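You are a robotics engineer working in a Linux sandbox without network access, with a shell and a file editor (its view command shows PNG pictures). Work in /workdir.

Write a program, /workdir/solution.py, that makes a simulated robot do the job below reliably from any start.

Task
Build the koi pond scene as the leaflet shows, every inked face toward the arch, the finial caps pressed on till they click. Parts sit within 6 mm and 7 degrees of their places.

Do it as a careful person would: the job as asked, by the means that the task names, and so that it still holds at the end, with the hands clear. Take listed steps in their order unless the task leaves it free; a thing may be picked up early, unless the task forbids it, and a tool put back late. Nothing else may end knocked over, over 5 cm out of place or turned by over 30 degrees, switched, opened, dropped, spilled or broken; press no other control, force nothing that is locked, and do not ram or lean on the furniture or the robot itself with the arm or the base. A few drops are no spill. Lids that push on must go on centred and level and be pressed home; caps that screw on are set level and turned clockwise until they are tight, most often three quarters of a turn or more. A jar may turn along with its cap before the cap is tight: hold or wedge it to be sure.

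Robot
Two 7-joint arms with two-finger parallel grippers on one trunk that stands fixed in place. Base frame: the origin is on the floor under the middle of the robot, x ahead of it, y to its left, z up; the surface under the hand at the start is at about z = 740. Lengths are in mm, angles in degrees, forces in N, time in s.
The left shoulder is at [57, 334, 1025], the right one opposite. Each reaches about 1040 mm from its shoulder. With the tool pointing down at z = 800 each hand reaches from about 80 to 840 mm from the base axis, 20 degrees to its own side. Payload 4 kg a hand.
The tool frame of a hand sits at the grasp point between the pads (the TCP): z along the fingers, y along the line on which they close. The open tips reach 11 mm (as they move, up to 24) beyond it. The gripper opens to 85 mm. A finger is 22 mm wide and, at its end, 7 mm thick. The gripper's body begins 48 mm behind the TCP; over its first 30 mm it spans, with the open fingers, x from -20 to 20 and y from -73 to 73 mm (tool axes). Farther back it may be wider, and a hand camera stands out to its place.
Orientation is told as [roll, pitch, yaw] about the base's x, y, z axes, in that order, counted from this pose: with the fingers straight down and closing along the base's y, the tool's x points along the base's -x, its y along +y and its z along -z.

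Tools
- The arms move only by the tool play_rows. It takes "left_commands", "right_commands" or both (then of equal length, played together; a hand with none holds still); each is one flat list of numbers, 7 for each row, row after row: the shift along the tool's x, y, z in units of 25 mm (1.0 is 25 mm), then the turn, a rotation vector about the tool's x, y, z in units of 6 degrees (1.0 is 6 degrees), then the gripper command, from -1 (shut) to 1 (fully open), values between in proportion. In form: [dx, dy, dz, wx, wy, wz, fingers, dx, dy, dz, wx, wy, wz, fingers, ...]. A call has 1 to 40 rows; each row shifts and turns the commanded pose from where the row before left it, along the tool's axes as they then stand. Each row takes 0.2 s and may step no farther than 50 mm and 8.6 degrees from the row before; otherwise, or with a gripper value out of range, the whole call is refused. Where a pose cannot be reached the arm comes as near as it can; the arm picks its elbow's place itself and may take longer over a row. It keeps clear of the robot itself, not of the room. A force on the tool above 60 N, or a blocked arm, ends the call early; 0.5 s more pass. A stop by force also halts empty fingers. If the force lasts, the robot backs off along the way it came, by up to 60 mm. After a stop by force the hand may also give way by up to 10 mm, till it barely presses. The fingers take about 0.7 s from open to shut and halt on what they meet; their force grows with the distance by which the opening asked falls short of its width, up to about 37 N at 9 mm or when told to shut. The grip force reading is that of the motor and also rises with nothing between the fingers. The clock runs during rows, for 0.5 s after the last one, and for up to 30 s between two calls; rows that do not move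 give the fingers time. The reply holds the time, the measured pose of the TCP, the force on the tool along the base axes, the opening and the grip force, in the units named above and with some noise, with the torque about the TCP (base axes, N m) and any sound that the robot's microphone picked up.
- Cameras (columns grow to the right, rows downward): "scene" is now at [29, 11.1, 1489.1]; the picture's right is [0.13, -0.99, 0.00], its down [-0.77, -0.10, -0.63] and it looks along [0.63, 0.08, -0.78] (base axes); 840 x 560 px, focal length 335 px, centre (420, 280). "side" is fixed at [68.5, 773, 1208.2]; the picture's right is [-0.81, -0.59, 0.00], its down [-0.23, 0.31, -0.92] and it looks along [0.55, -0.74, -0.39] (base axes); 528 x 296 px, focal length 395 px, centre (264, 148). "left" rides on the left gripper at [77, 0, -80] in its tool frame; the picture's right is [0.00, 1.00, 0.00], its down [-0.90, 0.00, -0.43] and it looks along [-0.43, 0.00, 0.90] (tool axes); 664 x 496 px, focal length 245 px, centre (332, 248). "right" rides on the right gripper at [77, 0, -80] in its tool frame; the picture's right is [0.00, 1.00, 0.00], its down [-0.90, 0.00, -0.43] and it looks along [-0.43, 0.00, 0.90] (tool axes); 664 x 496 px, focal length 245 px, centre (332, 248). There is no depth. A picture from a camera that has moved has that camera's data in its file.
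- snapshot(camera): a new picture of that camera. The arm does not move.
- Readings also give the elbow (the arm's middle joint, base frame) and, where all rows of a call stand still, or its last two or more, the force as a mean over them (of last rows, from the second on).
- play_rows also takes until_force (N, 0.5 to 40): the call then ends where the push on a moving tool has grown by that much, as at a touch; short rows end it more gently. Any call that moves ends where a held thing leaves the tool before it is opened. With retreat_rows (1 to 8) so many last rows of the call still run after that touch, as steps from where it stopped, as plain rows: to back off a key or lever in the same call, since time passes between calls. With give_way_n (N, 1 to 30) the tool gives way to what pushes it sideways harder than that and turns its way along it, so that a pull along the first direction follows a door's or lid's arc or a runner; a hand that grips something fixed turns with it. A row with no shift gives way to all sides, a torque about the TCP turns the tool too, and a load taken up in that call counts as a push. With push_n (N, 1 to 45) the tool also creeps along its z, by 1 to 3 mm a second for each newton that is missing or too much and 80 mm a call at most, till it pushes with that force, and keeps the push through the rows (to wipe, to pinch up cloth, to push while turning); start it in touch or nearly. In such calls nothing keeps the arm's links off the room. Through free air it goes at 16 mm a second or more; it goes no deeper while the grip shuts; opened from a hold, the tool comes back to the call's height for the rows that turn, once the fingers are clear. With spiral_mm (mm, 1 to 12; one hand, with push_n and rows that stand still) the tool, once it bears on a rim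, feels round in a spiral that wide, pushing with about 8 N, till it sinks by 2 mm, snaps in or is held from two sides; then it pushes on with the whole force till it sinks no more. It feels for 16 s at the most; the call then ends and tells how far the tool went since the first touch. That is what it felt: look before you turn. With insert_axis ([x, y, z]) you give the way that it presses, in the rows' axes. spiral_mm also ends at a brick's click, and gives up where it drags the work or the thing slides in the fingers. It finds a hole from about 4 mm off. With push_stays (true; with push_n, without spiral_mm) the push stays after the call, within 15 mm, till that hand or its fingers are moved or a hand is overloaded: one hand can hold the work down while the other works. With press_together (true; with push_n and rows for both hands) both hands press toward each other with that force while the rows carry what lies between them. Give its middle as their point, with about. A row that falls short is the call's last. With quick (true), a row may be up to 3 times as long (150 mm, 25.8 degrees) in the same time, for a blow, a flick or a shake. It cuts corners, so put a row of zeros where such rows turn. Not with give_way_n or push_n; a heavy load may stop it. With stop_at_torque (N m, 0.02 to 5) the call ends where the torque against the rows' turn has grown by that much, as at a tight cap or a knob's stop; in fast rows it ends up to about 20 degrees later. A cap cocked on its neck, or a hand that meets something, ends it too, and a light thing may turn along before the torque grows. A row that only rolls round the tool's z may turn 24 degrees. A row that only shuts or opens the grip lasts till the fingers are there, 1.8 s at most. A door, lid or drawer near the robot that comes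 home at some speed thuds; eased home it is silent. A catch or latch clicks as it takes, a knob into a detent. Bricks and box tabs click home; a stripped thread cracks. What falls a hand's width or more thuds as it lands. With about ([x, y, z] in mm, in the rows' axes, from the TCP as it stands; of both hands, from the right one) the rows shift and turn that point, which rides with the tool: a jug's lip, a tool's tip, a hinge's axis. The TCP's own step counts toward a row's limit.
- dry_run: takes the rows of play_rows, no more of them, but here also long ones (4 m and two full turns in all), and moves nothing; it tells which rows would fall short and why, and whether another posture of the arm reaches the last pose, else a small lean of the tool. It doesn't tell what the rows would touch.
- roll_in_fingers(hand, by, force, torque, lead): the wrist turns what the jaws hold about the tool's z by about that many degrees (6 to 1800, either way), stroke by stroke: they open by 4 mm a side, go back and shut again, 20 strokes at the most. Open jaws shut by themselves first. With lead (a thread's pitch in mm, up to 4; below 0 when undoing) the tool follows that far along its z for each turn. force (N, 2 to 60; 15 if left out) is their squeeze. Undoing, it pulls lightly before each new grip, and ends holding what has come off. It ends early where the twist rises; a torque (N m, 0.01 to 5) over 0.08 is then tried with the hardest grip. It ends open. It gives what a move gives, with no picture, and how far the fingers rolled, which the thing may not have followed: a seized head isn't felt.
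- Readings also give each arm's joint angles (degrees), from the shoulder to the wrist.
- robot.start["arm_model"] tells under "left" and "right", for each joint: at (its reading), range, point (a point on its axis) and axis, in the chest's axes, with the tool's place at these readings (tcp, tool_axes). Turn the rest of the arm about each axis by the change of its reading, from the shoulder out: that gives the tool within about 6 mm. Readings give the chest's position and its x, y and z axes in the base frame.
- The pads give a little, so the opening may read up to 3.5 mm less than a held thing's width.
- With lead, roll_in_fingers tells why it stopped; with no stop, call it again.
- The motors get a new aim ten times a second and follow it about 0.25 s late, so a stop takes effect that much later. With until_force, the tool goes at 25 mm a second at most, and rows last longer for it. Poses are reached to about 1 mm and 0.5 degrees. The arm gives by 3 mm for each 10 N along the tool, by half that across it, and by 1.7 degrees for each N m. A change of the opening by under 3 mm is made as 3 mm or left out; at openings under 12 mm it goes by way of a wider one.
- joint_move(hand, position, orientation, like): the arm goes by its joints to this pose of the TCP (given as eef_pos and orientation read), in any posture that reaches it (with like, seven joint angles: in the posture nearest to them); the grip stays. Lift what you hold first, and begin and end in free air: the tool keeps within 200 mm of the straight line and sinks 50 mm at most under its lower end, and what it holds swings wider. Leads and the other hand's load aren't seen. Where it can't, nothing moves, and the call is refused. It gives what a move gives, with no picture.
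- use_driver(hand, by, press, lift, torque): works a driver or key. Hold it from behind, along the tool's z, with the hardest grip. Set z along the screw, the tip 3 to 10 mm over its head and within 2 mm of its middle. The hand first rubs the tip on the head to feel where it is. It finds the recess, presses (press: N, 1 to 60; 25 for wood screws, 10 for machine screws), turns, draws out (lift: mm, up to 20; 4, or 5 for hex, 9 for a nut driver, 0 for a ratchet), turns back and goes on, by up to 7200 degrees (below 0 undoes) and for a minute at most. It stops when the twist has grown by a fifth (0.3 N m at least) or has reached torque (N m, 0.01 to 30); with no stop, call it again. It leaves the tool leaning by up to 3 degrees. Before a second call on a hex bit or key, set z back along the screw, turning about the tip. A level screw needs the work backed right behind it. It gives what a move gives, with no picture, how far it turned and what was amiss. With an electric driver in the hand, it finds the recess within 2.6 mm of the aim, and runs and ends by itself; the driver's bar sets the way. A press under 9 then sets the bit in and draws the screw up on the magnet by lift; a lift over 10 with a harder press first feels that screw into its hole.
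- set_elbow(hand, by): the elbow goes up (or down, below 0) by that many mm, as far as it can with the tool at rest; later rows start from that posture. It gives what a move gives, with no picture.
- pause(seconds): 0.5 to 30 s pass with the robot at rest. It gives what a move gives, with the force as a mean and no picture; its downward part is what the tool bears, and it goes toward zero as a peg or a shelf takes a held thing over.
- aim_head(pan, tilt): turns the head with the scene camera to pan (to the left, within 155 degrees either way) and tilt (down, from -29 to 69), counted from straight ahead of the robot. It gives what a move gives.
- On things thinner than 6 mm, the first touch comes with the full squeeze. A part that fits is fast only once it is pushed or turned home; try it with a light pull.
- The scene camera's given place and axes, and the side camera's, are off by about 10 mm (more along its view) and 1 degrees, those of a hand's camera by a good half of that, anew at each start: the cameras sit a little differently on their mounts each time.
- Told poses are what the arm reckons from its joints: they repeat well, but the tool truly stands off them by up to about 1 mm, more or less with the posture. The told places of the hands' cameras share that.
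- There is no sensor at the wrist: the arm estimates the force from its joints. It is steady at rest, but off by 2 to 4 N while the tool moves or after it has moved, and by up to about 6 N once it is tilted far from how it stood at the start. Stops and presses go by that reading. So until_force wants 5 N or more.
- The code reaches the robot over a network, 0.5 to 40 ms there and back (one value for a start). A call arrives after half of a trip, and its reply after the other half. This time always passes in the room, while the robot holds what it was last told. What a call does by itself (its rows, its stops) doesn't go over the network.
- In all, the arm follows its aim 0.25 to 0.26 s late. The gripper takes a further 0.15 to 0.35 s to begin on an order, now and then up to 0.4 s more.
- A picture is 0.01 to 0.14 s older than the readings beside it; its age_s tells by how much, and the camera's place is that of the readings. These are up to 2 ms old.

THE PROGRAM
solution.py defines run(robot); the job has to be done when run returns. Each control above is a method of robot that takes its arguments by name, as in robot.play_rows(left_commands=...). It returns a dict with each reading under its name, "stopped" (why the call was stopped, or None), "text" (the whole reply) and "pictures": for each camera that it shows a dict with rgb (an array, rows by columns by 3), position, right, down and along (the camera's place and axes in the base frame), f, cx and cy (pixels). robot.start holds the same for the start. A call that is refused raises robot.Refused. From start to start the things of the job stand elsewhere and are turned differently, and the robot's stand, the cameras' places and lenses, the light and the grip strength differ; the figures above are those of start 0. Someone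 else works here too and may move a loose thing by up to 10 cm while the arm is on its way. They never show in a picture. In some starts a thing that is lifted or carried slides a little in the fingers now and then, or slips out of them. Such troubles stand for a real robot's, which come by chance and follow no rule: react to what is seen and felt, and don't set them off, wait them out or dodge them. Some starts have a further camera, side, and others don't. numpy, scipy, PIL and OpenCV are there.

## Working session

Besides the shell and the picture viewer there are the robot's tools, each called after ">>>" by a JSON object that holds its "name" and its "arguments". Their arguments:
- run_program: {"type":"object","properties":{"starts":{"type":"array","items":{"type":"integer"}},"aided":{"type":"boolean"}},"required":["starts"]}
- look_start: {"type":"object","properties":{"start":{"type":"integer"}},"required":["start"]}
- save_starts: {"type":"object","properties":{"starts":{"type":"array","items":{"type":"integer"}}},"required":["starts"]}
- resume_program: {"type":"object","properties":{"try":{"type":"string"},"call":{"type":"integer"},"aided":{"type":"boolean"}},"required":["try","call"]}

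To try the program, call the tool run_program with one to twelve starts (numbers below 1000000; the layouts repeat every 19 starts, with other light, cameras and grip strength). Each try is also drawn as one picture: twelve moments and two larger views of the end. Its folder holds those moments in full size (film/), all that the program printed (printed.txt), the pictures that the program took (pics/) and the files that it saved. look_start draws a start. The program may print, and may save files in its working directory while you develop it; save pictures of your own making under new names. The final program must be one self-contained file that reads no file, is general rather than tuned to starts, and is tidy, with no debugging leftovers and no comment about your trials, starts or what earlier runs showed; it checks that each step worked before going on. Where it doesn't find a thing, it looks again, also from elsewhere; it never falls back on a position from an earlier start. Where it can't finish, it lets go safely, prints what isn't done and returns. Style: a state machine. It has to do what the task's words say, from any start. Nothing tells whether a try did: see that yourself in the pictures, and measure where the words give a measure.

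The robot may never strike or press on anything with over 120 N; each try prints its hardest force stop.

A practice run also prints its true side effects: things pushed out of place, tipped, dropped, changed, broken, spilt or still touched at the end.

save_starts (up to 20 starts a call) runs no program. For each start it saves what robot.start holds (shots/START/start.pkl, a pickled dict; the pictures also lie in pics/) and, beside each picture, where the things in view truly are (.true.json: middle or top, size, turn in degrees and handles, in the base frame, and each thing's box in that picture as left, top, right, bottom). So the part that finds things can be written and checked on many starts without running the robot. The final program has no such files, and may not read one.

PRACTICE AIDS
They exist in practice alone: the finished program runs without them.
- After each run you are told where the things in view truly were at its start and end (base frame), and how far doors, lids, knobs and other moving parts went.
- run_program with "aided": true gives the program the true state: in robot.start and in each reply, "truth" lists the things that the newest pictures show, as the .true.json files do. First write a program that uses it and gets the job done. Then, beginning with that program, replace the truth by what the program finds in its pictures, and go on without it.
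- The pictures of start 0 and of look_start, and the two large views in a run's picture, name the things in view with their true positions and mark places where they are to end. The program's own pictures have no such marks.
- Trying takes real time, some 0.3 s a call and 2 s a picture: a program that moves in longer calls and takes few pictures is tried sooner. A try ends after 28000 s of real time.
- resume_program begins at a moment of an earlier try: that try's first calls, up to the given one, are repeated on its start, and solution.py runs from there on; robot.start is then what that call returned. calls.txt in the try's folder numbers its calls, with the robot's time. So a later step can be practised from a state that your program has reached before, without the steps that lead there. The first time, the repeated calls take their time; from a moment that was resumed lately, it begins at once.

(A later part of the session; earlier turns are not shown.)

```bash
cd /workdir; cat src/g_job.py
```

```text
# ---------------------------------------------------------------- the job

HOVER = 14.0                                  # how high a part waits over its hole
SLOT_TRIES = [(0, 0), (1.4, 0), (-1.4, 0), (0, 1.4), (0, -1.4), (2.8, 0), (-2.8, 0)]
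PEG_TRIES = [(0, 0), (-3, 0), (3, 0), (0, 3), (0, -3), (-6, 0), (-3, 3), (-3, -3), (3, 3), (3, -3), (-9, 0), (6, 0)]
MOST_FAILURES = 8                             # with one part
MOST_STEPS = 50                               # at one go


class Job:
    """The state machine: each state is a method that returns the next state."""

    def __init__(self, robot):
        self.rig = Rig(robot)
        self.scene = Scene(self.rig)
        self.pilot = Pilot(self.scene)
        self.scout = Scout(self.scene, self.pilot)
        self.tracker = self.rig.tracker
        self.part = self.arm = self.hold = self.offset = self.about = None
        self.steps = self.misses = self.clicks = 0

    def run(self):
        state = self.find_base
        while state:
            try:
                self.steps += 1
                if self.steps > MOST_STEPS:
                    raise Trouble(f'the {self.part.name} takes too many steps')
                state = state()
            except Exception as trouble:
                state = self.recover(trouble)

    @property
    def planner(self):
        return Planner(self.scene, self.part)

    @property
    def seat(self):
        return self.scene.base @ self.part.seat @ spin(z=self.about)

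    @property
    def height(self):
        """How far the held part is above its seat."""
        return (inv(self.seat) @ self.scene.pose(self.part))[2, 3]

    def over_seat(self, height, offset=(0, 0)):
        """The tool's pose with the part's lower end that high over its hole."""
        return self.seat @ shift(*offset, self.part.depth + height) @ self.scene.grasp

    def shun(self, arm, T, text):
        """The trouble to raise when something goes wrong at a pose, which later plans then avoid."""
        self.part.shunned.append((arm, T))
        return Trouble(text)

    # ---- getting to know the table

    def find_base(self):
        for arm in self.rig.arms:
            arm.grip(OPEN)
            home = self.pilot.lay_by(arm)
            arm.swing(home, arm.posture(home, EASY)[0])
        for arm, x, y in [(self.rig.right, 560, 0), (self.rig.left, 520, 150), (self.rig.right, 450, -200), (self.rig.left, 650, 250)]:
            view = self.pilot.watch(arm, (x, y, 760), (430, 65, 0))
            rough = view and find_base(view, 765)
            if rough is not None:
                self.tracker.place_base(rough)
                self.tracker.update(arm, view)
                if self.tracker.agrees:
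                    return self.survey
            self.tracker.placed = False
            self.pilot.park(arm)
        raise Trouble('the base is not to be seen')

    def survey(self):
        """Each hand calibrates itself on the base and finds the parts on its side."""
        for arm in self.rig.right, self.rig.left:
            for spot in (280, 62, 0), (290, 45, -50 * arm.side), (250, 35, 20 * arm.side), (230, 30, -15 * arm.side):
                self.watch_base(arm, spot)
            self.scout.scan_rack(arm.side)
            if arm is self.rig.right:
                self.scout.scan_ground(Scout.GROUND_VIEWS[:2])
                self.scout.find_leaflet()
            for y, lean in (40, 50), (0, 15):
                if self.pilot.reach(arm, [self.scene.base @ pinch(y * arm.side, 110, lean, arm.side)], OPEN):
                    arm.look()
            self.pilot.park(arm)
        return self.choose

    def watch_base(self, arm, spot):
        """Looks at the base, and finds it anew if it has been moved."""
        if self.pilot.watch(arm, self.scene.base[:3, 3], spot) and self.tracker.lost:
            self.tracker.loosen(50, 10)
            self.pilot.watch(arm, self.scene.base[:3, 3], (330, 70, 0))

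    # ---- finding and taking a part

    def choose(self):
        """The next part of the leaflet; one that keeps failing waits for the others of its stage."""
        missing = [part for part in self.scene.parts if not part.seated]
        ready = [part for part in missing if part.failures < MOST_FAILURES and all(other.stage in (0, part.stage) for other in missing if other.stage < part.stage)]
        self.part, self.steps, self.misses = min(ready, key=lambda part: (part.stage, part.failures // 4), default=None), 0, 0
        return self.locate if self.part else self.finish

    def locate(self):
        """Takes a close look at where the part should be."""
        part = self.part
        if part.seen is not None:
            part.near = put(part.seen, part.model.middle)
            if not part.strayed and not len(part.rests):
                if self.scout.find_in_rack(part):
                    return self.plan
                part.lose(part.near)
        part.seen = None if part.near is None else self.scout.find_loose(part, part.near)
        return self.search if part.seen is None else self.plan

    def search(self):
        """Looks for the part from more and more places."""
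        part = self.part
        if len(part.rests):
            self.scout.scan_ground(Scout.GROUND_VIEWS)
        elif not part.strayed:
            self.scout.scan_rack(part.side)
        if part.seen is not None and self.steps < 10:
            return self.locate
        part.lose(put(self.scene.base, (0, 250 * (part.side or -1), 0)) if part.near is None else part.near)
        for step in [(0, 0, 0), (-140, 0, 0), (0, 140, 0), (0, -140, 0), (120, 0, 0)][part.failures % 2:]:
            part.seen = self.scout.find_loose(part, part.near + step)
            if part.seen is not None:
                return self.plan
        part.failures += 2
        raise Trouble(f'the {part.name} is not to be seen')

    def plan(self):
        """Chooses the hand and the hold that leave the most room."""
        part = self.part
        if not isinstance(part, Cap) and any(max(apart(twin, self.scene.base @ part.seat)) < 3 for twin in part.twins(part.seen)):
            return self.tick_off
        choice = self.planner.taking(part.seen)
        if choice is None:
            part.failures += 1
            raise Trouble(f'there is no way to hold the {part.name}')
        self.arm, self.hold, part.seen, self.offset = choice
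        return self.pick

    def pick(self):
        part, arm, hold = self.part, self.arm, self.hold
        opening = min(hold.width + part.spare, OPEN)
        in_view = hold.width > Cutout.width + 1 and (part.strayed or len(part.rests))

        def before(distance):
            return backed(part.seen @ hold.pose @ shift(y=self.offset), hold, distance)
        self.pilot.make_room(arm, before(0), before(60))
        if not self.pilot.travel(arm, [before(60 if in_view else 22 if hold.kind == 'usual' else 40)], opening, then=[before(0)]):
            raise self.shun(arm, before(0), f'the {part.name} is out of reach')
        if abs(arm.opening - opening) > 2:
            arm.grip(opening)
        if in_view:
            if not self.scout.find_again(arm.look(), part, 6) and self.misses < 2:
                self.misses += 1
                return self.locate
            arm.go(before(22), step=12)
        if hold.kind == 'edges':              # down to what it lies on, then up by as much as the tips sink in closing
            sink = tip_at(hold.width) - tip_at(opening)
            arm.steer(before(-6 - sink), step=3, until_force=6)
            arm.steer(arm.pose @ shift(z=-sink))
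        else:
            arm.steer(before(0), step=5, until_force=12)
        depth = (inv(before(0)) @ arm.pose)[2, 3]
        if apart(before(0), arm.pose)[0] > 4 and depth < 0:
            trouble = self.shun(arm, before(0), f'the fingers met something at the {part.name}')
            arm.steer(before(30), step=8)
            part.lose(part.near)
            raise trouble
        arm.grip(0)
        leeway = 5 if hold.kind in ('edges', 'aside') else 0
        if not max(hold.width - 4 - leeway, 1) < arm.opening < hold.width + 2.5 + leeway:
            arm.grip(opening)
            arm.steer(before(30), step=8)
            raise Trouble(f'the fingers missed the {part.name}')
        self.scene.take(part, arm, hold.pose @ shift(z=depth * (hold.kind == 'edges')))
        part.shown, self.misses = part.model, 0
        came = arm.go(shift(z=TAB + 8) @ arm.pose, step=4 if part.strayed else 6)
        self.scene.check_hold()
        if not came:
            raise Trouble(f'the {part.name} did not come up')
        return self.consider

    # ---- taking it in another way

    def consider(self):
        """Goes on to the seat if the part can be set in as it is held."""
        planner = self.planner
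        self.about = planner.best(planner.seatings(self.arm, self.hold._replace(pose=self.scene.grasp)))
        return self.regrip if self.about is None else self.carry

    def regrip(self):
        return self.set_down if isinstance(self.part, Cap) else self.present

    def present(self):
        """Holds the part out to the other hand, which measures how it sits."""
        part, taker = self.part, self.rig.other(self.arm)
        self.pilot.park(taker)
        choice = self.planner.meeting()
        if choice is None:
            raise Trouble(f'the hands cannot meet at the {part.name}')
        if not self.pilot.travel(self.arm, [choice[2] @ self.scene.grasp]):
            raise self.shun(self.arm, choice[2] @ self.scene.grasp, f'the {part.name} cannot be held out')
        pose, grasp = self.scene.pose(part), self.scene.grasp
        x, y, _ = (pose @ choice[1])[:3, 1]
        azimuth = np.degrees(np.arctan2(y, x) if x + y * self.arm.side > 0 else np.arctan2(-y, -x))
        spots = (230, 20, azimuth + 25 * self.arm.side), (230, 40, azimuth - 25 * self.arm.side)
        views = [view for view in (self.pilot.watch(taker, put(pose, part.model.middle), spot, part) for spot in spots) if view]
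        if len(views) < 2:
            raise Trouble(f'the free hand cannot see the {part.name}')
        self.scout.gauge_afresh(views)
        return self.present if apart(grasp, self.scene.grasp)[1] > 25 else self.hand_over

    def hand_over(self):
        part, giver, taker, planner = self.part, self.arm, self.rig.other(self.arm), self.planner
        choice = planner.best(planner.meetings(lambda T: [(0, self.scene.pose(part))]))
        if choice is None:
            raise Trouble(f'the free hand cannot take the {part.name}')
        hold, T, pose = choice
        opening = hold.width + 20
        if not self.pilot.travel(taker, [pose @ T @ shift(z=-60)], opening, then=[pose @ T]):
            raise self.shun(taker, pose @ T, f'the free hand cannot get to the {part.name}')
        taker.grip(opening)
        self.scene.check_hold()
        if taker.go(pose @ T, step=5, until_force=8):
            taker.grip(0)
        if not max(hold.width - 4, 1) < taker.opening < hold.width + 2.5:
            taker.grip(opening)
            taker.steer(pose @ T @ shift(z=-60), step=10)
            raise self.shun(taker, pose @ T, f'the free hand missed the {part.name}')
        giver.grip(min(self.scene.width + 12, OPEN))
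        self.scene.take(part, taker, hold.pose)
        self.arm, self.hold = taker, hold
        giver.go(giver.pose @ shift(z=-70), step=10)
        self.pilot.park(giver)
        return self.consider

    def set_down(self):
        """Lays the part on the mat."""
        part, arm, pose = self.part, self.arm, self.planner.resting()
        self.pilot.park(self.rig.other(arm))
        if pose is None or not self.pilot.travel(arm, [shift(z=25) @ pose @ self.scene.grasp], then=[pose @ self.scene.grasp]):
            raise Trouble(f'there is no place for the {part.name}')
        arm.steer(shift(z=-6) @ pose @ self.scene.grasp, step=3, until_force=6)
        self.scene.check_hold()
        self.let_go()
        part.seen, part.strayed = pose, not len(part.rests)
        return self.locate if part.failures < MOST_FAILURES else self.choose

    def let_go(self):
        self.arm.grip(min(self.scene.width + 9.5, OPEN))
        self.scene.held = self.scene.holder = None
        self.arm.go(shift(z=25) @ self.arm.pose, step=8)

    # ---- setting it in

    def carry(self):
        if not self.part.spots:
            self.pilot.park(self.rig.other(self.arm))
        self.pilot.make_room(self.arm, self.over_seat(12), self.over_seat(80), between(self.arm.pose, self.over_seat(80), 0.7))
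        if not self.pilot.travel(self.arm, [self.over_seat(HOVER)], then=[self.over_seat(-self.part.depth)]):
            raise self.shun(self.arm, self.over_seat(0), f'there is no way to the seat of the {self.part.name}')
        return self.feel if isinstance(self.part, Cap) else self.align

    def align(self):
        """The free hand measures how the part hangs over its seat."""
        part, observer, grasp = self.part, self.rig.other(self.arm), self.scene.grasp
        self.tracker.loosen(0.4, 0.15)
        own = self.arm.look()
        point = put(self.seat, (0, 0, np.clip(part.model.high[2] / 3, 10, 25)))
        views = [view for view in (self.pilot.watch(observer, point, spot, part) for spot in part.spots) if view]
        self.scene.check_hold()
        if not views:
            raise Trouble('the free hand cannot see the seat')
        if self.tracker.lost:
            self.pilot.travel(self.arm, [self.pilot.lay_by(self.arm, self.arm.pose)])
            self.watch_base(observer, (280, 62, 0))
            self.pilot.park(observer)
            return self.consider
        self.scout.gauge(views + [own] * isinstance(part, Beam))
        return self.consider if max(apart(grasp, self.scene.grasp)) > 7 else self.insert

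    def lower(self, offset, start, end):
        """Comes down over the seat till the part touches something or is at the end height; gives its height."""
        arm, depth = self.arm, self.part.depth
        arm.steer(self.over_seat(start + 2, offset), step=4, angle=2)
        for _ in range(4):
            miss = put(self.seat, (*offset, 0)) - put(self.scene.pose(self.part), (0, 0, min(self.part.model.low[2], 0)))
            if norm(miss[:2]) < 0.55:
                break
            arm.steer(shift(*0.75 * miss[:2], (depth + start - self.height) / 2) @ arm.pose)
        arm.steer(shift(z=end - self.height) @ arm.pose, step=2, until_force=6)
        self.scene.check_hold()
        return self.height

    def lift(self):
        self.arm.steer(shift(z=self.part.depth + HOVER - self.height) @ self.arm.pose, step=4)
        self.scene.check_hold()

    def insert(self):
        part = self.part
        if self.lower(SLOT_TRIES[self.misses % len(SLOT_TRIES)], 3, 0.8) < part.depth - 5:
            if not isinstance(part, Post):
                self.scout.gauge([self.rig.other(self.arm).look()])
            ends = put(inv(self.seat) @ self.scene.pose(part), mesh(0, (part.model.low[1], part.model.high[1]), 0))
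            if ends[:, 2].max() < part.depth - 5:
                return self.release
        self.misses += 1
        self.lift()
        if self.misses % 9 == 0:
            raise Trouble(f'the {part.name} does not go in')
        return self.align

    def feel(self):
        """Finds the peg by touch: a cap sinks much deeper where it slips over it."""
        self.arm.look()
        self.clicks, heights = self.rig.clicks, []
        for offset in PEG_TRIES:
            heights.append(self.lower(offset, 10, -1))
            best = int(np.argmin(heights))
            if heights[best] < max(*heights, self.part.depth + 1.5) - 3.5:
                if best < len(heights) - 1:
                    self.lift()
                    self.lower(PEG_TRIES[best], 10, -1)
                return self.press
            self.lift()
        raise Trouble(f'the {self.part.name} does not find its peg')

    def press(self):
        """Presses a cap on till it clicks."""
        if self.rig.clicks == self.clicks:
            self.arm.steer(shift(z=-25) @ self.arm.pose, step=1.5, until_force=25)
            self.arm.steer(self.arm.pose)
        self.scene.check_hold()
        return self.release

    def release(self):
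        self.let_go()
        self.part.seated = True
        return self.press_home if isinstance(self.part, Cap) and self.rig.clicks == self.clicks else self.check

    def press_home(self):
        """Presses from above, with the fingertips on the shoulder of a cap that has not clicked."""
        part, arm = self.part, self.arm
        poses = [self.scene.base @ part.seat @ shift(z=40) @ spin(z=yaw) @ DOWN @ shift(z=-TIP) for yaw in (0, 90 * arm.side)]
        if self.pilot.travel(arm, poses, 10):
            arm.grip(10)
            for force in 25, 38:
                if self.rig.clicks == self.clicks:
                    arm.steer(self.scene.base @ part.seat @ shift(z=5) @ frame(R=arm.pose[:3, :3]) @ shift(z=-TIP), step=1.5, until_force=force)
                    arm.steer(shift(z=15) @ arm.pose, step=5)
        if self.rig.clicks == self.clicks:
            part.lose(put(self.seat, part.model.middle))
            raise Trouble(f'the {part.name} does not click')
        return self.check

    def check(self):
        """Makes sure that the part stands in its seat."""
        part, observer = self.part, self.rig.other(self.arm) if self.part.spots else self.arm
        self.tracker.filled.add(part.hole)
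        point = put(self.seat, part.model.middle)
        pose = self.scout.find_seated(observer.look(), part)
        for spot in (240, 40, 25 * observer.side), (240, 25, -20 * observer.side):
            if pose is None:
                view = self.pilot.watch(observer, point, spot, part)
                pose = view and self.scout.find_seated(view, part)
        if pose is None:
            part.strayed = True
            pose = self.scout.find_loose(part, point)
        if pose is None:
            print(f'The {part.name} went in by the feel of it, but is not to be seen.')
        elif not isinstance(part, Cap) and apart(pose, self.seat)[0] > 4.5 or apart(pose, self.seat)[0] > 15:
            self.tracker.filled.discard(part.hole)
            part.lose(put(pose, part.model.middle))
            raise Trouble(f'the {part.name} is not in its seat')
        return self.tick_off

    def tick_off(self):
        self.part.seated = True
        self.tracker.filled.add(self.part.hole)
        return self.choose

    # ---- trouble and the end

    def recover(self, trouble):
        """Tries again, with another grip if need be; in the end the part is laid aside."""
        print(f'Trouble: {trouble}.')
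        part, self.steps = self.part, 0
        if part is None:
            print('The scene is not built.')
            return None
        part.failures += 1
        if self.scene.held is None:
            return self.choose
        if part.failures > MOST_FAILURES + 2:
            return self.give_up
        if part.failures >= MOST_FAILURES:
            return self.set_down
        return self.consider if part.failures % 2 and not isinstance(part, Cap) else self.regrip

    def give_up(self):
        """Lowers the part onto whatever lies below it."""
        self.arm.steer(shift(z=-300) @ self.arm.pose, step=5, until_force=6)
        self.part.seen = self.scene.pose(self.part)
        self.let_go()
        return self.choose

    def finish(self):
        self.part = None
        for arm in self.rig.arms:
            self.pilot.park(arm)
        missing = [part.name for part in self.scene.parts if not part.seated]
        print('Not done: ' + ', '.join(missing) if missing else 'The scene is built.')


def run(robot):
    Job(robot).run()
```

```bash
cd /workdir; cat src/e_scene.py
```

```text
# ---------------------------------------------------------------- the scene

class Scene:
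    """What is known of the things on the table."""

    def __init__(self, rig):
        self.rig, self.parts = rig, kit()
        self.racks = {}                       # for each side, the rack's frame and its box there
        self.leaflet = shift(130, -200, MAT[0, 2]) @ spin(y=29), 70   # its right foot in the base's frame, and how far off that may be
        self.held = self.holder = None
        self.grasp = self.width = None        # the tool's pose in the held part's frame, and the opening
        rig.tracker.hidden = self.sight()

    @property
    def base(self):
        return self.rig.tracker.base

    @property
    def top(self):
        return self.base[2, 3]

    def ground(self, X):
        """The height of the mat or of the table under each point."""
        if not self.rig.tracker.placed:
            return -np.inf
        X = put(inv(self.base), X)[..., :2]
        return self.top + np.where(((X > MAT[0, :2]) & (X < MAT[1, :2])).all(-1), MAT[1, 2], MAT[0, 2])

    @property
    def boards(self):
        return [(self.base, np.array([(-0.5, -0.5, -1), (0.5, 0.5, 0)]) * BASE_SIZE), *self.racks.values()]

    def pose(self, part):
        if part is self.held:
            return self.holder.pose @ inv(self.grasp)
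        return self.base @ part.seat if part.seated else part.seen

    def take(self, part, arm, grasp):
        self.held, self.holder, self.grasp, self.width = part, arm, grasp, arm.opening

    def check_hold(self):
        if self.held is not None and self.holder.opening < max(0.4 * self.width, 1):
            part = self.held
            part.lose(put(self.pose(part), part.model.middle))
            self.held = self.holder = None
            raise Trouble(f'the {part.name} slipped out')

    def known(self, but=None):
        return [(part, self.pose(part)) for part in self.parts if part is not but and self.pose(part) is not None]

    def sight(self, of=None, floor=-np.inf):
        """A test for the points that lie below a floor or are hidden in a picture by anything but one part."""
        def hidden(view, X):
            result = X[:, 2] < floor - 0.5
            for undo, boxes in view.hands + [(inv(T), box[None] + [[1.5], [-1.5]]) for T, box in self.boards if of]:
                result |= boxes_hide(boxes, put(undo, view.eye), put(undo, X))
            for part, pose in self.known(but=of):
                result |= part.model.hides(put(inv(pose), view.eye), put(inv(pose), X))
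            return result
        return hidden

    def taken(self, view, part):
        """The pixels of the other known parts that are coloured like this one."""
        mask = np.zeros(view.rgb.shape[:2], np.uint8)
        for other, pose in self.known(but=part):
            if likeness(np.array(other.model.ink), part.model.ink) > 0.2:
                for pixel in view.project(put(pose, other.shown.cloud)):
                    cv2.circle(mask, np.int32(pixel.clip(-99, 9999)), 4, 1, -1)
        return mask > 0

    def note_slot(self, part):
        """Notes where a part stands in its rack, which is taken to reach a little beyond the tabs in it."""
        part.tab = put(part.seen, part.model.cloud[part.model.cloud[:, 2] < -1] * (0, 1, 0))
        tabs = put(inv(self.base), np.vstack([other.tab for other in self.parts if other.side == part.side]))[:, :2]
        rim = (20, 20 if part.side > 0 else 14)
        self.racks[part.side] = self.base, np.array([[*tabs.min(0) - rim, -BASE_SIZE[2]], [*tabs.max(0) + rim, -RACK]])

    def obstacles(self, but=None):
        """Points on everything but the ground, the hands and the held part."""
        if not self.rig.tracker.placed:
            return np.zeros((1, 3))
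        foot, more = self.leaflet
        leaflet = put(self.base @ foot, mesh(-4, span(-more, 420 + more, 9), span(0, 310, 9)))
        rim = put(self.base, trace(np.c_[mesh(*MAT.T[:2])[[0, 1, 3, 2, 0]], np.full(5, MAT[1, 2] - 2)], 5)[0])
        parts = [put(pose, part.model.cloud) for part, pose in self.known(but) if part is not self.held]
        return np.vstack([leaflet, rim, *(put(T, box_cloud(box, 6.0)) for T, box in self.boards), *parts])


class Clearance:
    """Tells how far a hand with these openings stays from the things about it.

    If its arm is named, its load and the other hand count too.
    """
    AMPLE = 30.0

    def __init__(self, scene, openings, arm=None, but=None):
        self.points, self.ground, self.load = scene.obstacles(but), scene.ground, None
        self.boxes = np.vstack([hand_boxes(opening) for opening in np.atleast_1d(openings)])
        self.corners = np.vstack([mesh(*box.T) for box in self.boxes])
        if arm:
            other = scene.rig.other(arm)
            theirs = [put(other.pose, hand_cloud(other.opening, 15.0, 8))]
            if scene.holder is other:
                theirs += [theirs[0] - (0, 0, 30), put(scene.pose(scene.held), scene.held.model.cloud)]
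            self.points = np.vstack([self.points, *theirs])
        if arm and scene.holder is arm:
            cloud = scene.held.model.cloud
            self.load, self.tree = put(inv(scene.grasp), cloud[::len(cloud) // 400 + 1]), cKDTree(self.points)

    def __call__(self, T):
        corners = put(T, self.corners)
        gap = min(box_gap(self.boxes, put(inv(T), self.points), self.AMPLE), (corners[:, 2] - self.ground(corners)).min() + 2.5)
        if self.load is not None:
            load = put(T, self.load)
            gap = min(gap, (load[:, 2] - self.ground(load)).min(), self.tree.query(load, distance_upper_bound=self.AMPLE)[0].min())
        return gap


def along(path):
    """Closely spaced poses on straight lines through a path's poses."""
    for A, B in zip(path, path[1:]):
        distance, angle = apart(A, B)
        for t in np.linspace(0, 1, int(distance / 9 + angle / 4) + 2):
            yield between(A, B, t)


class Pilot:
    """Leads the hands round the things of the scene."""
    MARGIN = 14.0
    VARIANTS = sorted(((norm(v / (45, 10, 17)), v) for v in mesh((-30, 0, 30, 60, 100), (-16, -8, 0, 8, 16, 25, 35), span(-60, 60, 15))),
                      key=lambda variant: variant[0])     # of a camera's distance, elevation and azimuth, with their costs

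    def __init__(self, scene):
        self.scene = scene

    def routes(self, arm, start, goal, gap):
        """Ways that go up, across and down again, the best first."""
        tight = [max(0, self.MARGIN - gap(T)) for T in (start, goal)]
        found, best = [], -np.inf
        for rise, corner in itertools.product((0, 15, 30, 50, 75, 105, 140, 180, 230), (None, 0, 1)):
            cost = 0.05 * rise + (corner is not None)
            if self.MARGIN - cost < best - 1.5:
                continue
            level = min(start[2, 3], goal[2, 3]) + rise
            across = [shift(z=max(0, level - T[2, 3])) @ T for T in (start, goal)]
            if corner is not None:
                legs = np.abs(goal[:2, 3] - start[:2, 3])
                if legs.min() < 10:
                    continue
                across.insert(1, between(*across, legs[corner] / legs.sum()))
                across[1][corner, 3], across[1][1 - corner, 3] = goal[corner, 3], start[1 - corner, 3]
            checks = itertools.chain(((T, 0, 10) for T in along(across)), ((T, tight[0], 0) for T in along([start, across[0]])),
                                     ((T, tight[1], 0) for T in along([goal, across[-1]])))
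            least = self.MARGIN
            for T, excuse, sag in checks:
                least = min(least, gap(T) + excuse, gap(shift(z=-sag) @ T) + 3 if sag else least)
                if least < 2.5 or least - cost < best - 1.5 or arm.slack(T) < min(0, arm.slack(start)) - 2:
                    break
            else:
                best = max(best, least - cost)
                path = [start, *across, goal]
                found.append((least - cost, [B for A, B in zip(path, path[1:]) if max(apart(A, B)) > 0.5]))
        return [path for _, path in sorted(found, key=lambda route: -route[0])]

    @staticmethod
    def way_out(T, gap):
        """The nearest pose, beside this one or back along the fingers, from which the hand can rise."""
        least = min(gap(T) - 2, 5)
        asides = (frame(distance * way) @ T for distance in (0, 25, 50, 90) for way in (-T[:3, 2], *turn(mesh(0, 0, span(0, 315, 45)))[:, 0]))
        return next((aside for aside in asides if all(gap(P) > least for P in along([T, aside, shift(z=180) @ aside]))), T)

    def route(self, arm, goal, opening, then=()):
        """The best way to a pose that the arm can follow from its present posture, with some further poses; or None."""
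        gap = Clearance(self.scene, opening, arm)
        if gap(goal) < -3:
            return None
        paths = self.routes(arm, arm.pose, goal, gap)
        if not paths:
            start, end = self.way_out(arm.pose, gap), self.way_out(goal, gap)
            paths = [[start, *path, goal] for path in self.routes(arm, start, end, gap)]
        return next((path for path in paths[:2] if arm.can_go([*path, goal, *then])), None)

    def reach(self, arm, goals, opening, then=()):
        """Goes to the first of some poses to which there is a way; False if there is none."""
        for _ in range(3):
            goal, path = next(((T, path) for T in goals for path in [self.route(arm, T, opening, then)] if path is not None), (None, None))
            if path is None:
                break
            if self.scene.holder is not arm and opening < arm.width:
                arm.width = opening
            for T in path:
                step = np.clip(apart(arm.pose, T)[0] / 4, 8, 30 if self.scene.holder is arm else 45)
                arrived = arm.go(T, step=step)
                self.scene.check_hold()
                if not arrived:
                    break
            else:
                return True
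            if self.scene.rig.state['stopped']:
                goals = [T for T in goals if T is not goal]
        return False

    def lay_by(self, arm, orientation=spin(y=-10) @ DOWN):
        """A pose high on the arm's own side, with the tool turned as given."""
        x, y, z = self.scene.base[:3, 3] if self.scene.rig.tracker.placed else (600, 0, 770)
        T = frame((0, 0, z + 320), orientation[:3, :3])
        T[:2, 3] = (np.clip(x - 200, 330, 420), arm.side * max(380, arm.side * y + 300)) - put(T, (0, 0, -WRIST / 3))[:2]
        return T

    def unwind(self, arm, goal):
        """Rises into free air and takes up a posture from which a pose is easy to reach."""
        like, ease = arm.best_posture(goal)
        home, now = self.lay_by(arm), arm.pose
        if now[2, 3] < home[2, 3] - 70:
            turns = [between(now, home, t) for t in (0, 0.3, 0.6, 1)]
            above = [frame((*now[:2, 3], home[2, 3] - 60), T[:3, :3]) for T in turns]
            if not self.reach(arm, [self.lay_by(arm, T) for T in turns] + above, arm.opening):
                return False
        starts = [(T, *arm.posture(T, like)) for T in (self.lay_by(arm, spin(z=yaw * arm.side) @ goal) for yaw in (0, 25, 50, 75))]
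        starts.sort(key=lambda option: 0.1 * norm((option[1] - like)[4:]) - min(option[2], 25))
        done = any(min(ease, margin) > 2 and arm.swing(start, q) for start, q, margin in starts)
        self.scene.check_hold()
        return done

    def park(self, arm):
        """Takes a free hand out of the way; False if it is there already or cannot go."""
        home = self.lay_by(arm)
        if self.scene.holder is arm or apart(arm.pose, home)[0] < 40:
            return False
        return self.reach(arm, [home], arm.opening) or self.unwind(arm, home)

    def make_room(self, arm, *poses):
        """Parks the other hand if it is in the way of a hand at these poses."""
        other = self.scene.rig.other(arm)
        theirs, mine = cKDTree(put(other.pose, hand_cloud(other.opening, 20.0))), hand_cloud(30, 20.0)
        if min(theirs.query(put(T, mine))[0].min() for T in poses) < 35:
            self.park(other)

    def travel(self, arm, goals, opening=None, then=()):
        """Like reach, but if need be the other hand makes way and the arm changes its posture."""
        opening = arm.opening if opening is None else opening
        steps = (lambda: True, lambda: self.park(self.scene.rig.other(arm)), lambda: self.unwind(arm, goals[0]))
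        return bool(goals) and any(step() and self.reach(arm, goals, opening, then) for step in steps)

    def viewpoints(self, arm, point, spot, subject):
        """Free tool poses from which the camera faces a point and little of the subject is hidden, the best first."""
        gap, yaw = Clearance(self.scene, np.arange(OPEN, min(arm.opening, OPEN) - 12, -25).clip(0), arm), turn_of(self.scene.base)[2]
        other, hidden, found = self.scene.rig.other(arm), self.scene.sight(subject), []
        X = np.array([point]) if subject is None else put(self.scene.pose(subject), subject.shown.cloud[::7])
        for cost, variant in self.VARIANTS:
            T = looking(point, *(spot + variant + (0, 0, yaw)))
            if arm.slack(T) > 8 and gap(T) > 12:
                eye = SimpleNamespace(eye=put(T, CAMERA[:3, 3]), hands=[(inv(other.pose), hand_boxes(other.opening))])
                found.append((cost + 5 * hidden(eye, X).mean() * (subject is not None) - min(arm.slack(T), 40) / 60, T))
            if len(found) > 11:
                break
        return [T for _, T in sorted(found, key=lambda option: option[0])]

    def watch(self, arm, point, spot, subject=None):
        """A picture of a point from about the given distance, elevation and azimuth; or None."""
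        poses = self.viewpoints(arm, point, spot, subject)
        if not any(max(apart(arm.pose, T)) < 6 for T in poses[:2]) and not self.travel(arm, poses[:5]):
            return None
        if arm.width < OPEN - 3:
            arm.grip(OPEN)
        return arm.look()


def backed(T, hold, distance):
    """The tool's pose that far before it gets to a hold: from above for the usual holds, else along the fingers."""
    way = unit((0, 0, 1) - T[2, 1] * T[:3, 1]) if hold.kind == 'usual' else -T[:3, 2]
    return frame(distance * way) @ T


class Planner:
    """Chooses the hands and the holds for one part.

    An option is its worth, what is to be done, and the arms with the poses that they would have to take.
    """

    def __init__(self, scene, part):
        self.scene, self.part = scene, part
        self.room = functools.cache(lambda opening: Clearance(scene, opening, but=part))
        self.chance = np.random.default_rng(part.failures)
        self.eases = {}

    def ease(self, arm, T):
        """From 0 downward, how well an arm can take a pose, and how unlike it is to those that have failed."""
        key = arm.name, T.tobytes()
        if key not in self.eases:
            q, margin = arm.best_posture(T)
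            failed = sum(np.exp(-norm(np.array(apart(T, pose)) / 40) ** 2) for other, pose in self.part.shunned if other is arm)
            self.eases[key] = min(margin, 30) / 10 - 3 - 0.02 * norm((q - EASY)[4:6]) - 5 * failed if margin > 2 else -np.inf
        return self.eases[key]

    def best(self, options):
        """What the best option says to do, or None; after failures, others get their turn."""
        doubt, most, best = 0.3 * self.part.failures, -np.inf, None
        for worth, choice, stands in sorted(((worth + self.chance.normal(0, doubt), *rest) for worth, *rest in options), key=lambda option: -option[0]):
            if worth < most or len(self.eases) > 400:
                break
            for arm, T in stands:
                worth += self.ease(arm, T) if worth > most else 0
            if worth > most:
                most, best = worth, choice
        return best

    def seatings(self, arm, hold):
        """The options for the turn at the seat with a hold."""
        part, options = self.part, []
        for about in part.turns if hold.kind in ('usual', 'faces') else ():
            place = self.scene.base @ part.seat @ spin(z=about) @ shift(z=5) @ hold.pose
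            slack = min(arm.slack(place), arm.slack(shift(z=part.depth + 15) @ place))
            if slack > 0 and place[2, 2] < 0.05 and place[1, 2] * arm.side < 0.2:
                room = self.room(part.width + 9)(place)
                if room > (-2 if hold.kind == 'usual' else 2):
                    options.append((min(room, 7) + min(slack, 30) / 6 - abs(about + 75 * arm.side) / 50, about, [(arm, place)]))
        return options

    def pickings(self, pose, arm, hold):
        """The options for taking the part with a hold: its pose, and how far off centre the fingers come."""
        part, options = self.part, []
        room = self.room(min(round(hold.width + part.spare), OPEN))
        aside = min(part.spare, OPEN - hold.width) / 2 - 2
        for twin, offset in itertools.product(part.twins(pose), (0, aside, -aside) if part.strayed or len(part.rests) else (0,)):
            T = twin @ hold.pose @ shift(y=offset)
            slack = min(arm.slack(T), arm.slack(backed(T, hold, 35))) if T[2, 2] < -0.3 else -1
            gap = room(T) if slack > 0 else -1
            if gap > 0.5 and (hold.kind == 'usual' or room(backed(T, hold, 20)) > 0.5):
                worth = min(gap, 6) + min(slack, 30) / 6 - hold.cost - 1.5 * (offset != 0) - 3 * (1 + T[2, 2]) * (hold.kind != 'usual')
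                options.append((worth, (twin, offset), [(arm, T)]))
        return options

    def takings(self, pose, usual):
        """The options for taking the part; unless only the usual ones are asked for, it may need another grip later."""
        options = []
        for arm in self.scene.rig.arms:
            for hold in self.part.usual_holds(arm) + ([] if usual else self.part.other_holds):
                pickings = self.pickings(pose, arm, hold)
                seatings = self.seatings(arm, hold) + [(0, None, [])] * (not usual) if pickings else []
                options += [(first + second, (arm, hold, *how), there + here) for first, how, here in pickings for second, _, there in seatings]
        return options

    def taking(self, pose):
        """The arm, the hold, the part's pose and the fingers' offset with which to take the part; or None."""
        untroubled = not (self.part.strayed or self.part.shunned)
        return untroubled and self.best(self.takings(pose, True)) or self.best(self.takings(pose, False))

    def passings(self):
        """The options for the free hand's hold on the part in the other; each with its pose in the part's frame."""
        scene, part, options = self.scene, self.part, []
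        taker, theirs = scene.rig.other(scene.holder), put(scene.grasp, hand_cloud(min(scene.width + 12, OPEN), 9.0))
        for twin, hold in itertools.product(part.twins(np.eye(4)), part.usual_holds(taker) + part.other_holds):
            T = twin @ hold.pose
            if hold.kind in ('usual', 'faces') and -0.87 < T[:3, 2] @ scene.grasp[:3, 2] < 0.6:
                gap = box_gap(hand_boxes(hold.width + 22), put(inv(T), theirs), 22)
                if gap > 6:
                    options += [(gap / 3 - hold.cost + worth, (hold, T), stands) for worth, _, stands in self.seatings(taker, hold) + [(0, None, [])]]
        return sorted(options, key=lambda option: -option[0])

    def meetings(self, poses):
        """The options for handing the part over; `poses(T)` tells where it may be for the free hand's pose T in its frame."""
        scene, giver, options = self.scene, self.scene.holder, []
        taker, free = scene.rig.other(giver), self.room(self.part.width + 22)
        for worth, (hold, T), stands in self.passings():
            for cost, pose in poses(T):
                mine, theirs = pose @ scene.grasp, pose @ T
                if min(giver.slack(mine), taker.slack(theirs), taker.slack(theirs @ shift(z=-60))) > 10 and min(free(mine), free(theirs)) > 15:
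                    options.append((worth - cost, (hold, T, pose), stands + [(giver, mine), (taker, theirs)]))
            if len(options) > 150:
                break
        return options

    def meeting(self):
        """The free hand's hold, its pose in the part's frame, and a pose for the part in the air between the arms."""
        scene, side = self.scene, self.scene.holder.side

        def poses(T):
            given = [scene.grasp[:3, 2], T[:3, 2]]
            angle = np.degrees(np.arccos(given[0] @ given[1]))
            lean = np.clip(angle - 10, 45, 90)
            R = Rotation.align_vectors([turn((-side * a, 0, 0))[:, 2] * -1 for a in (lean, lean - angle)], given)[0].as_matrix()
            for height, yaw in mesh((150, 210, 270), (0, 30)):
                spot = (np.clip(scene.base[0, 3] - 60, 450, 560), scene.base[1, 3] / 2, scene.top + height)
                yield height / 100, frame(spot, turn((0, 0, side * yaw)) @ R) @ frame(-self.part.model.middle)
        return self.best(self.meetings(poses))

    def resting(self):
        """A free place on the mat for the held part, if possible one from which it can be taken in the usual way."""
        scene, part, arm, options = self.scene, self.part, self.scene.holder, []
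        rests = [*part.rests[:1], np.eye(3)] if len(part.rests) else [scene.pose(part)[:3, :3]]
        R = min(rests, key=lambda R: (R @ scene.grasp[:3, 2])[2])
        others, room = cKDTree(scene.obstacles(part)), self.room(min(round(scene.width + part.spare), OPEN))
        usual = [(taker, hold, self.seatings(taker, hold)) for taker in scene.rig.arms for hold in part.usual_holds(taker)]
        for x, y, yaw in mesh(-140, span(-280, 120, 80), span(0, 330, 30)):
            pose = frame(put(scene.base, (x, y, 0)), turn((0, 0, yaw)) @ R) @ frame(-part.model.middle)
            pose[2, 3] += scene.top + MAT[1, 2] - put(pose, part.model.cloud)[:, 2].min()
            T, free = pose @ scene.grasp, others.query(put(pose, part.model.cloud))[0].min()
            if arm.slack(T) > 10 and free > 5 and room(T) > -1:
                worth = (min(free, 30) + room(shift(z=50) @ T)) / 3
                options.append((worth, pose, [(arm, T)]))
                options += [(worth + 10 + first + second, pose, there + here + [(arm, T)]) for taker, hold, seatings in usual if seatings
                            for first, _, here in self.pickings(pose, taker, hold)[:1] for second, _, there in seatings]
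        return self.best(options)
```

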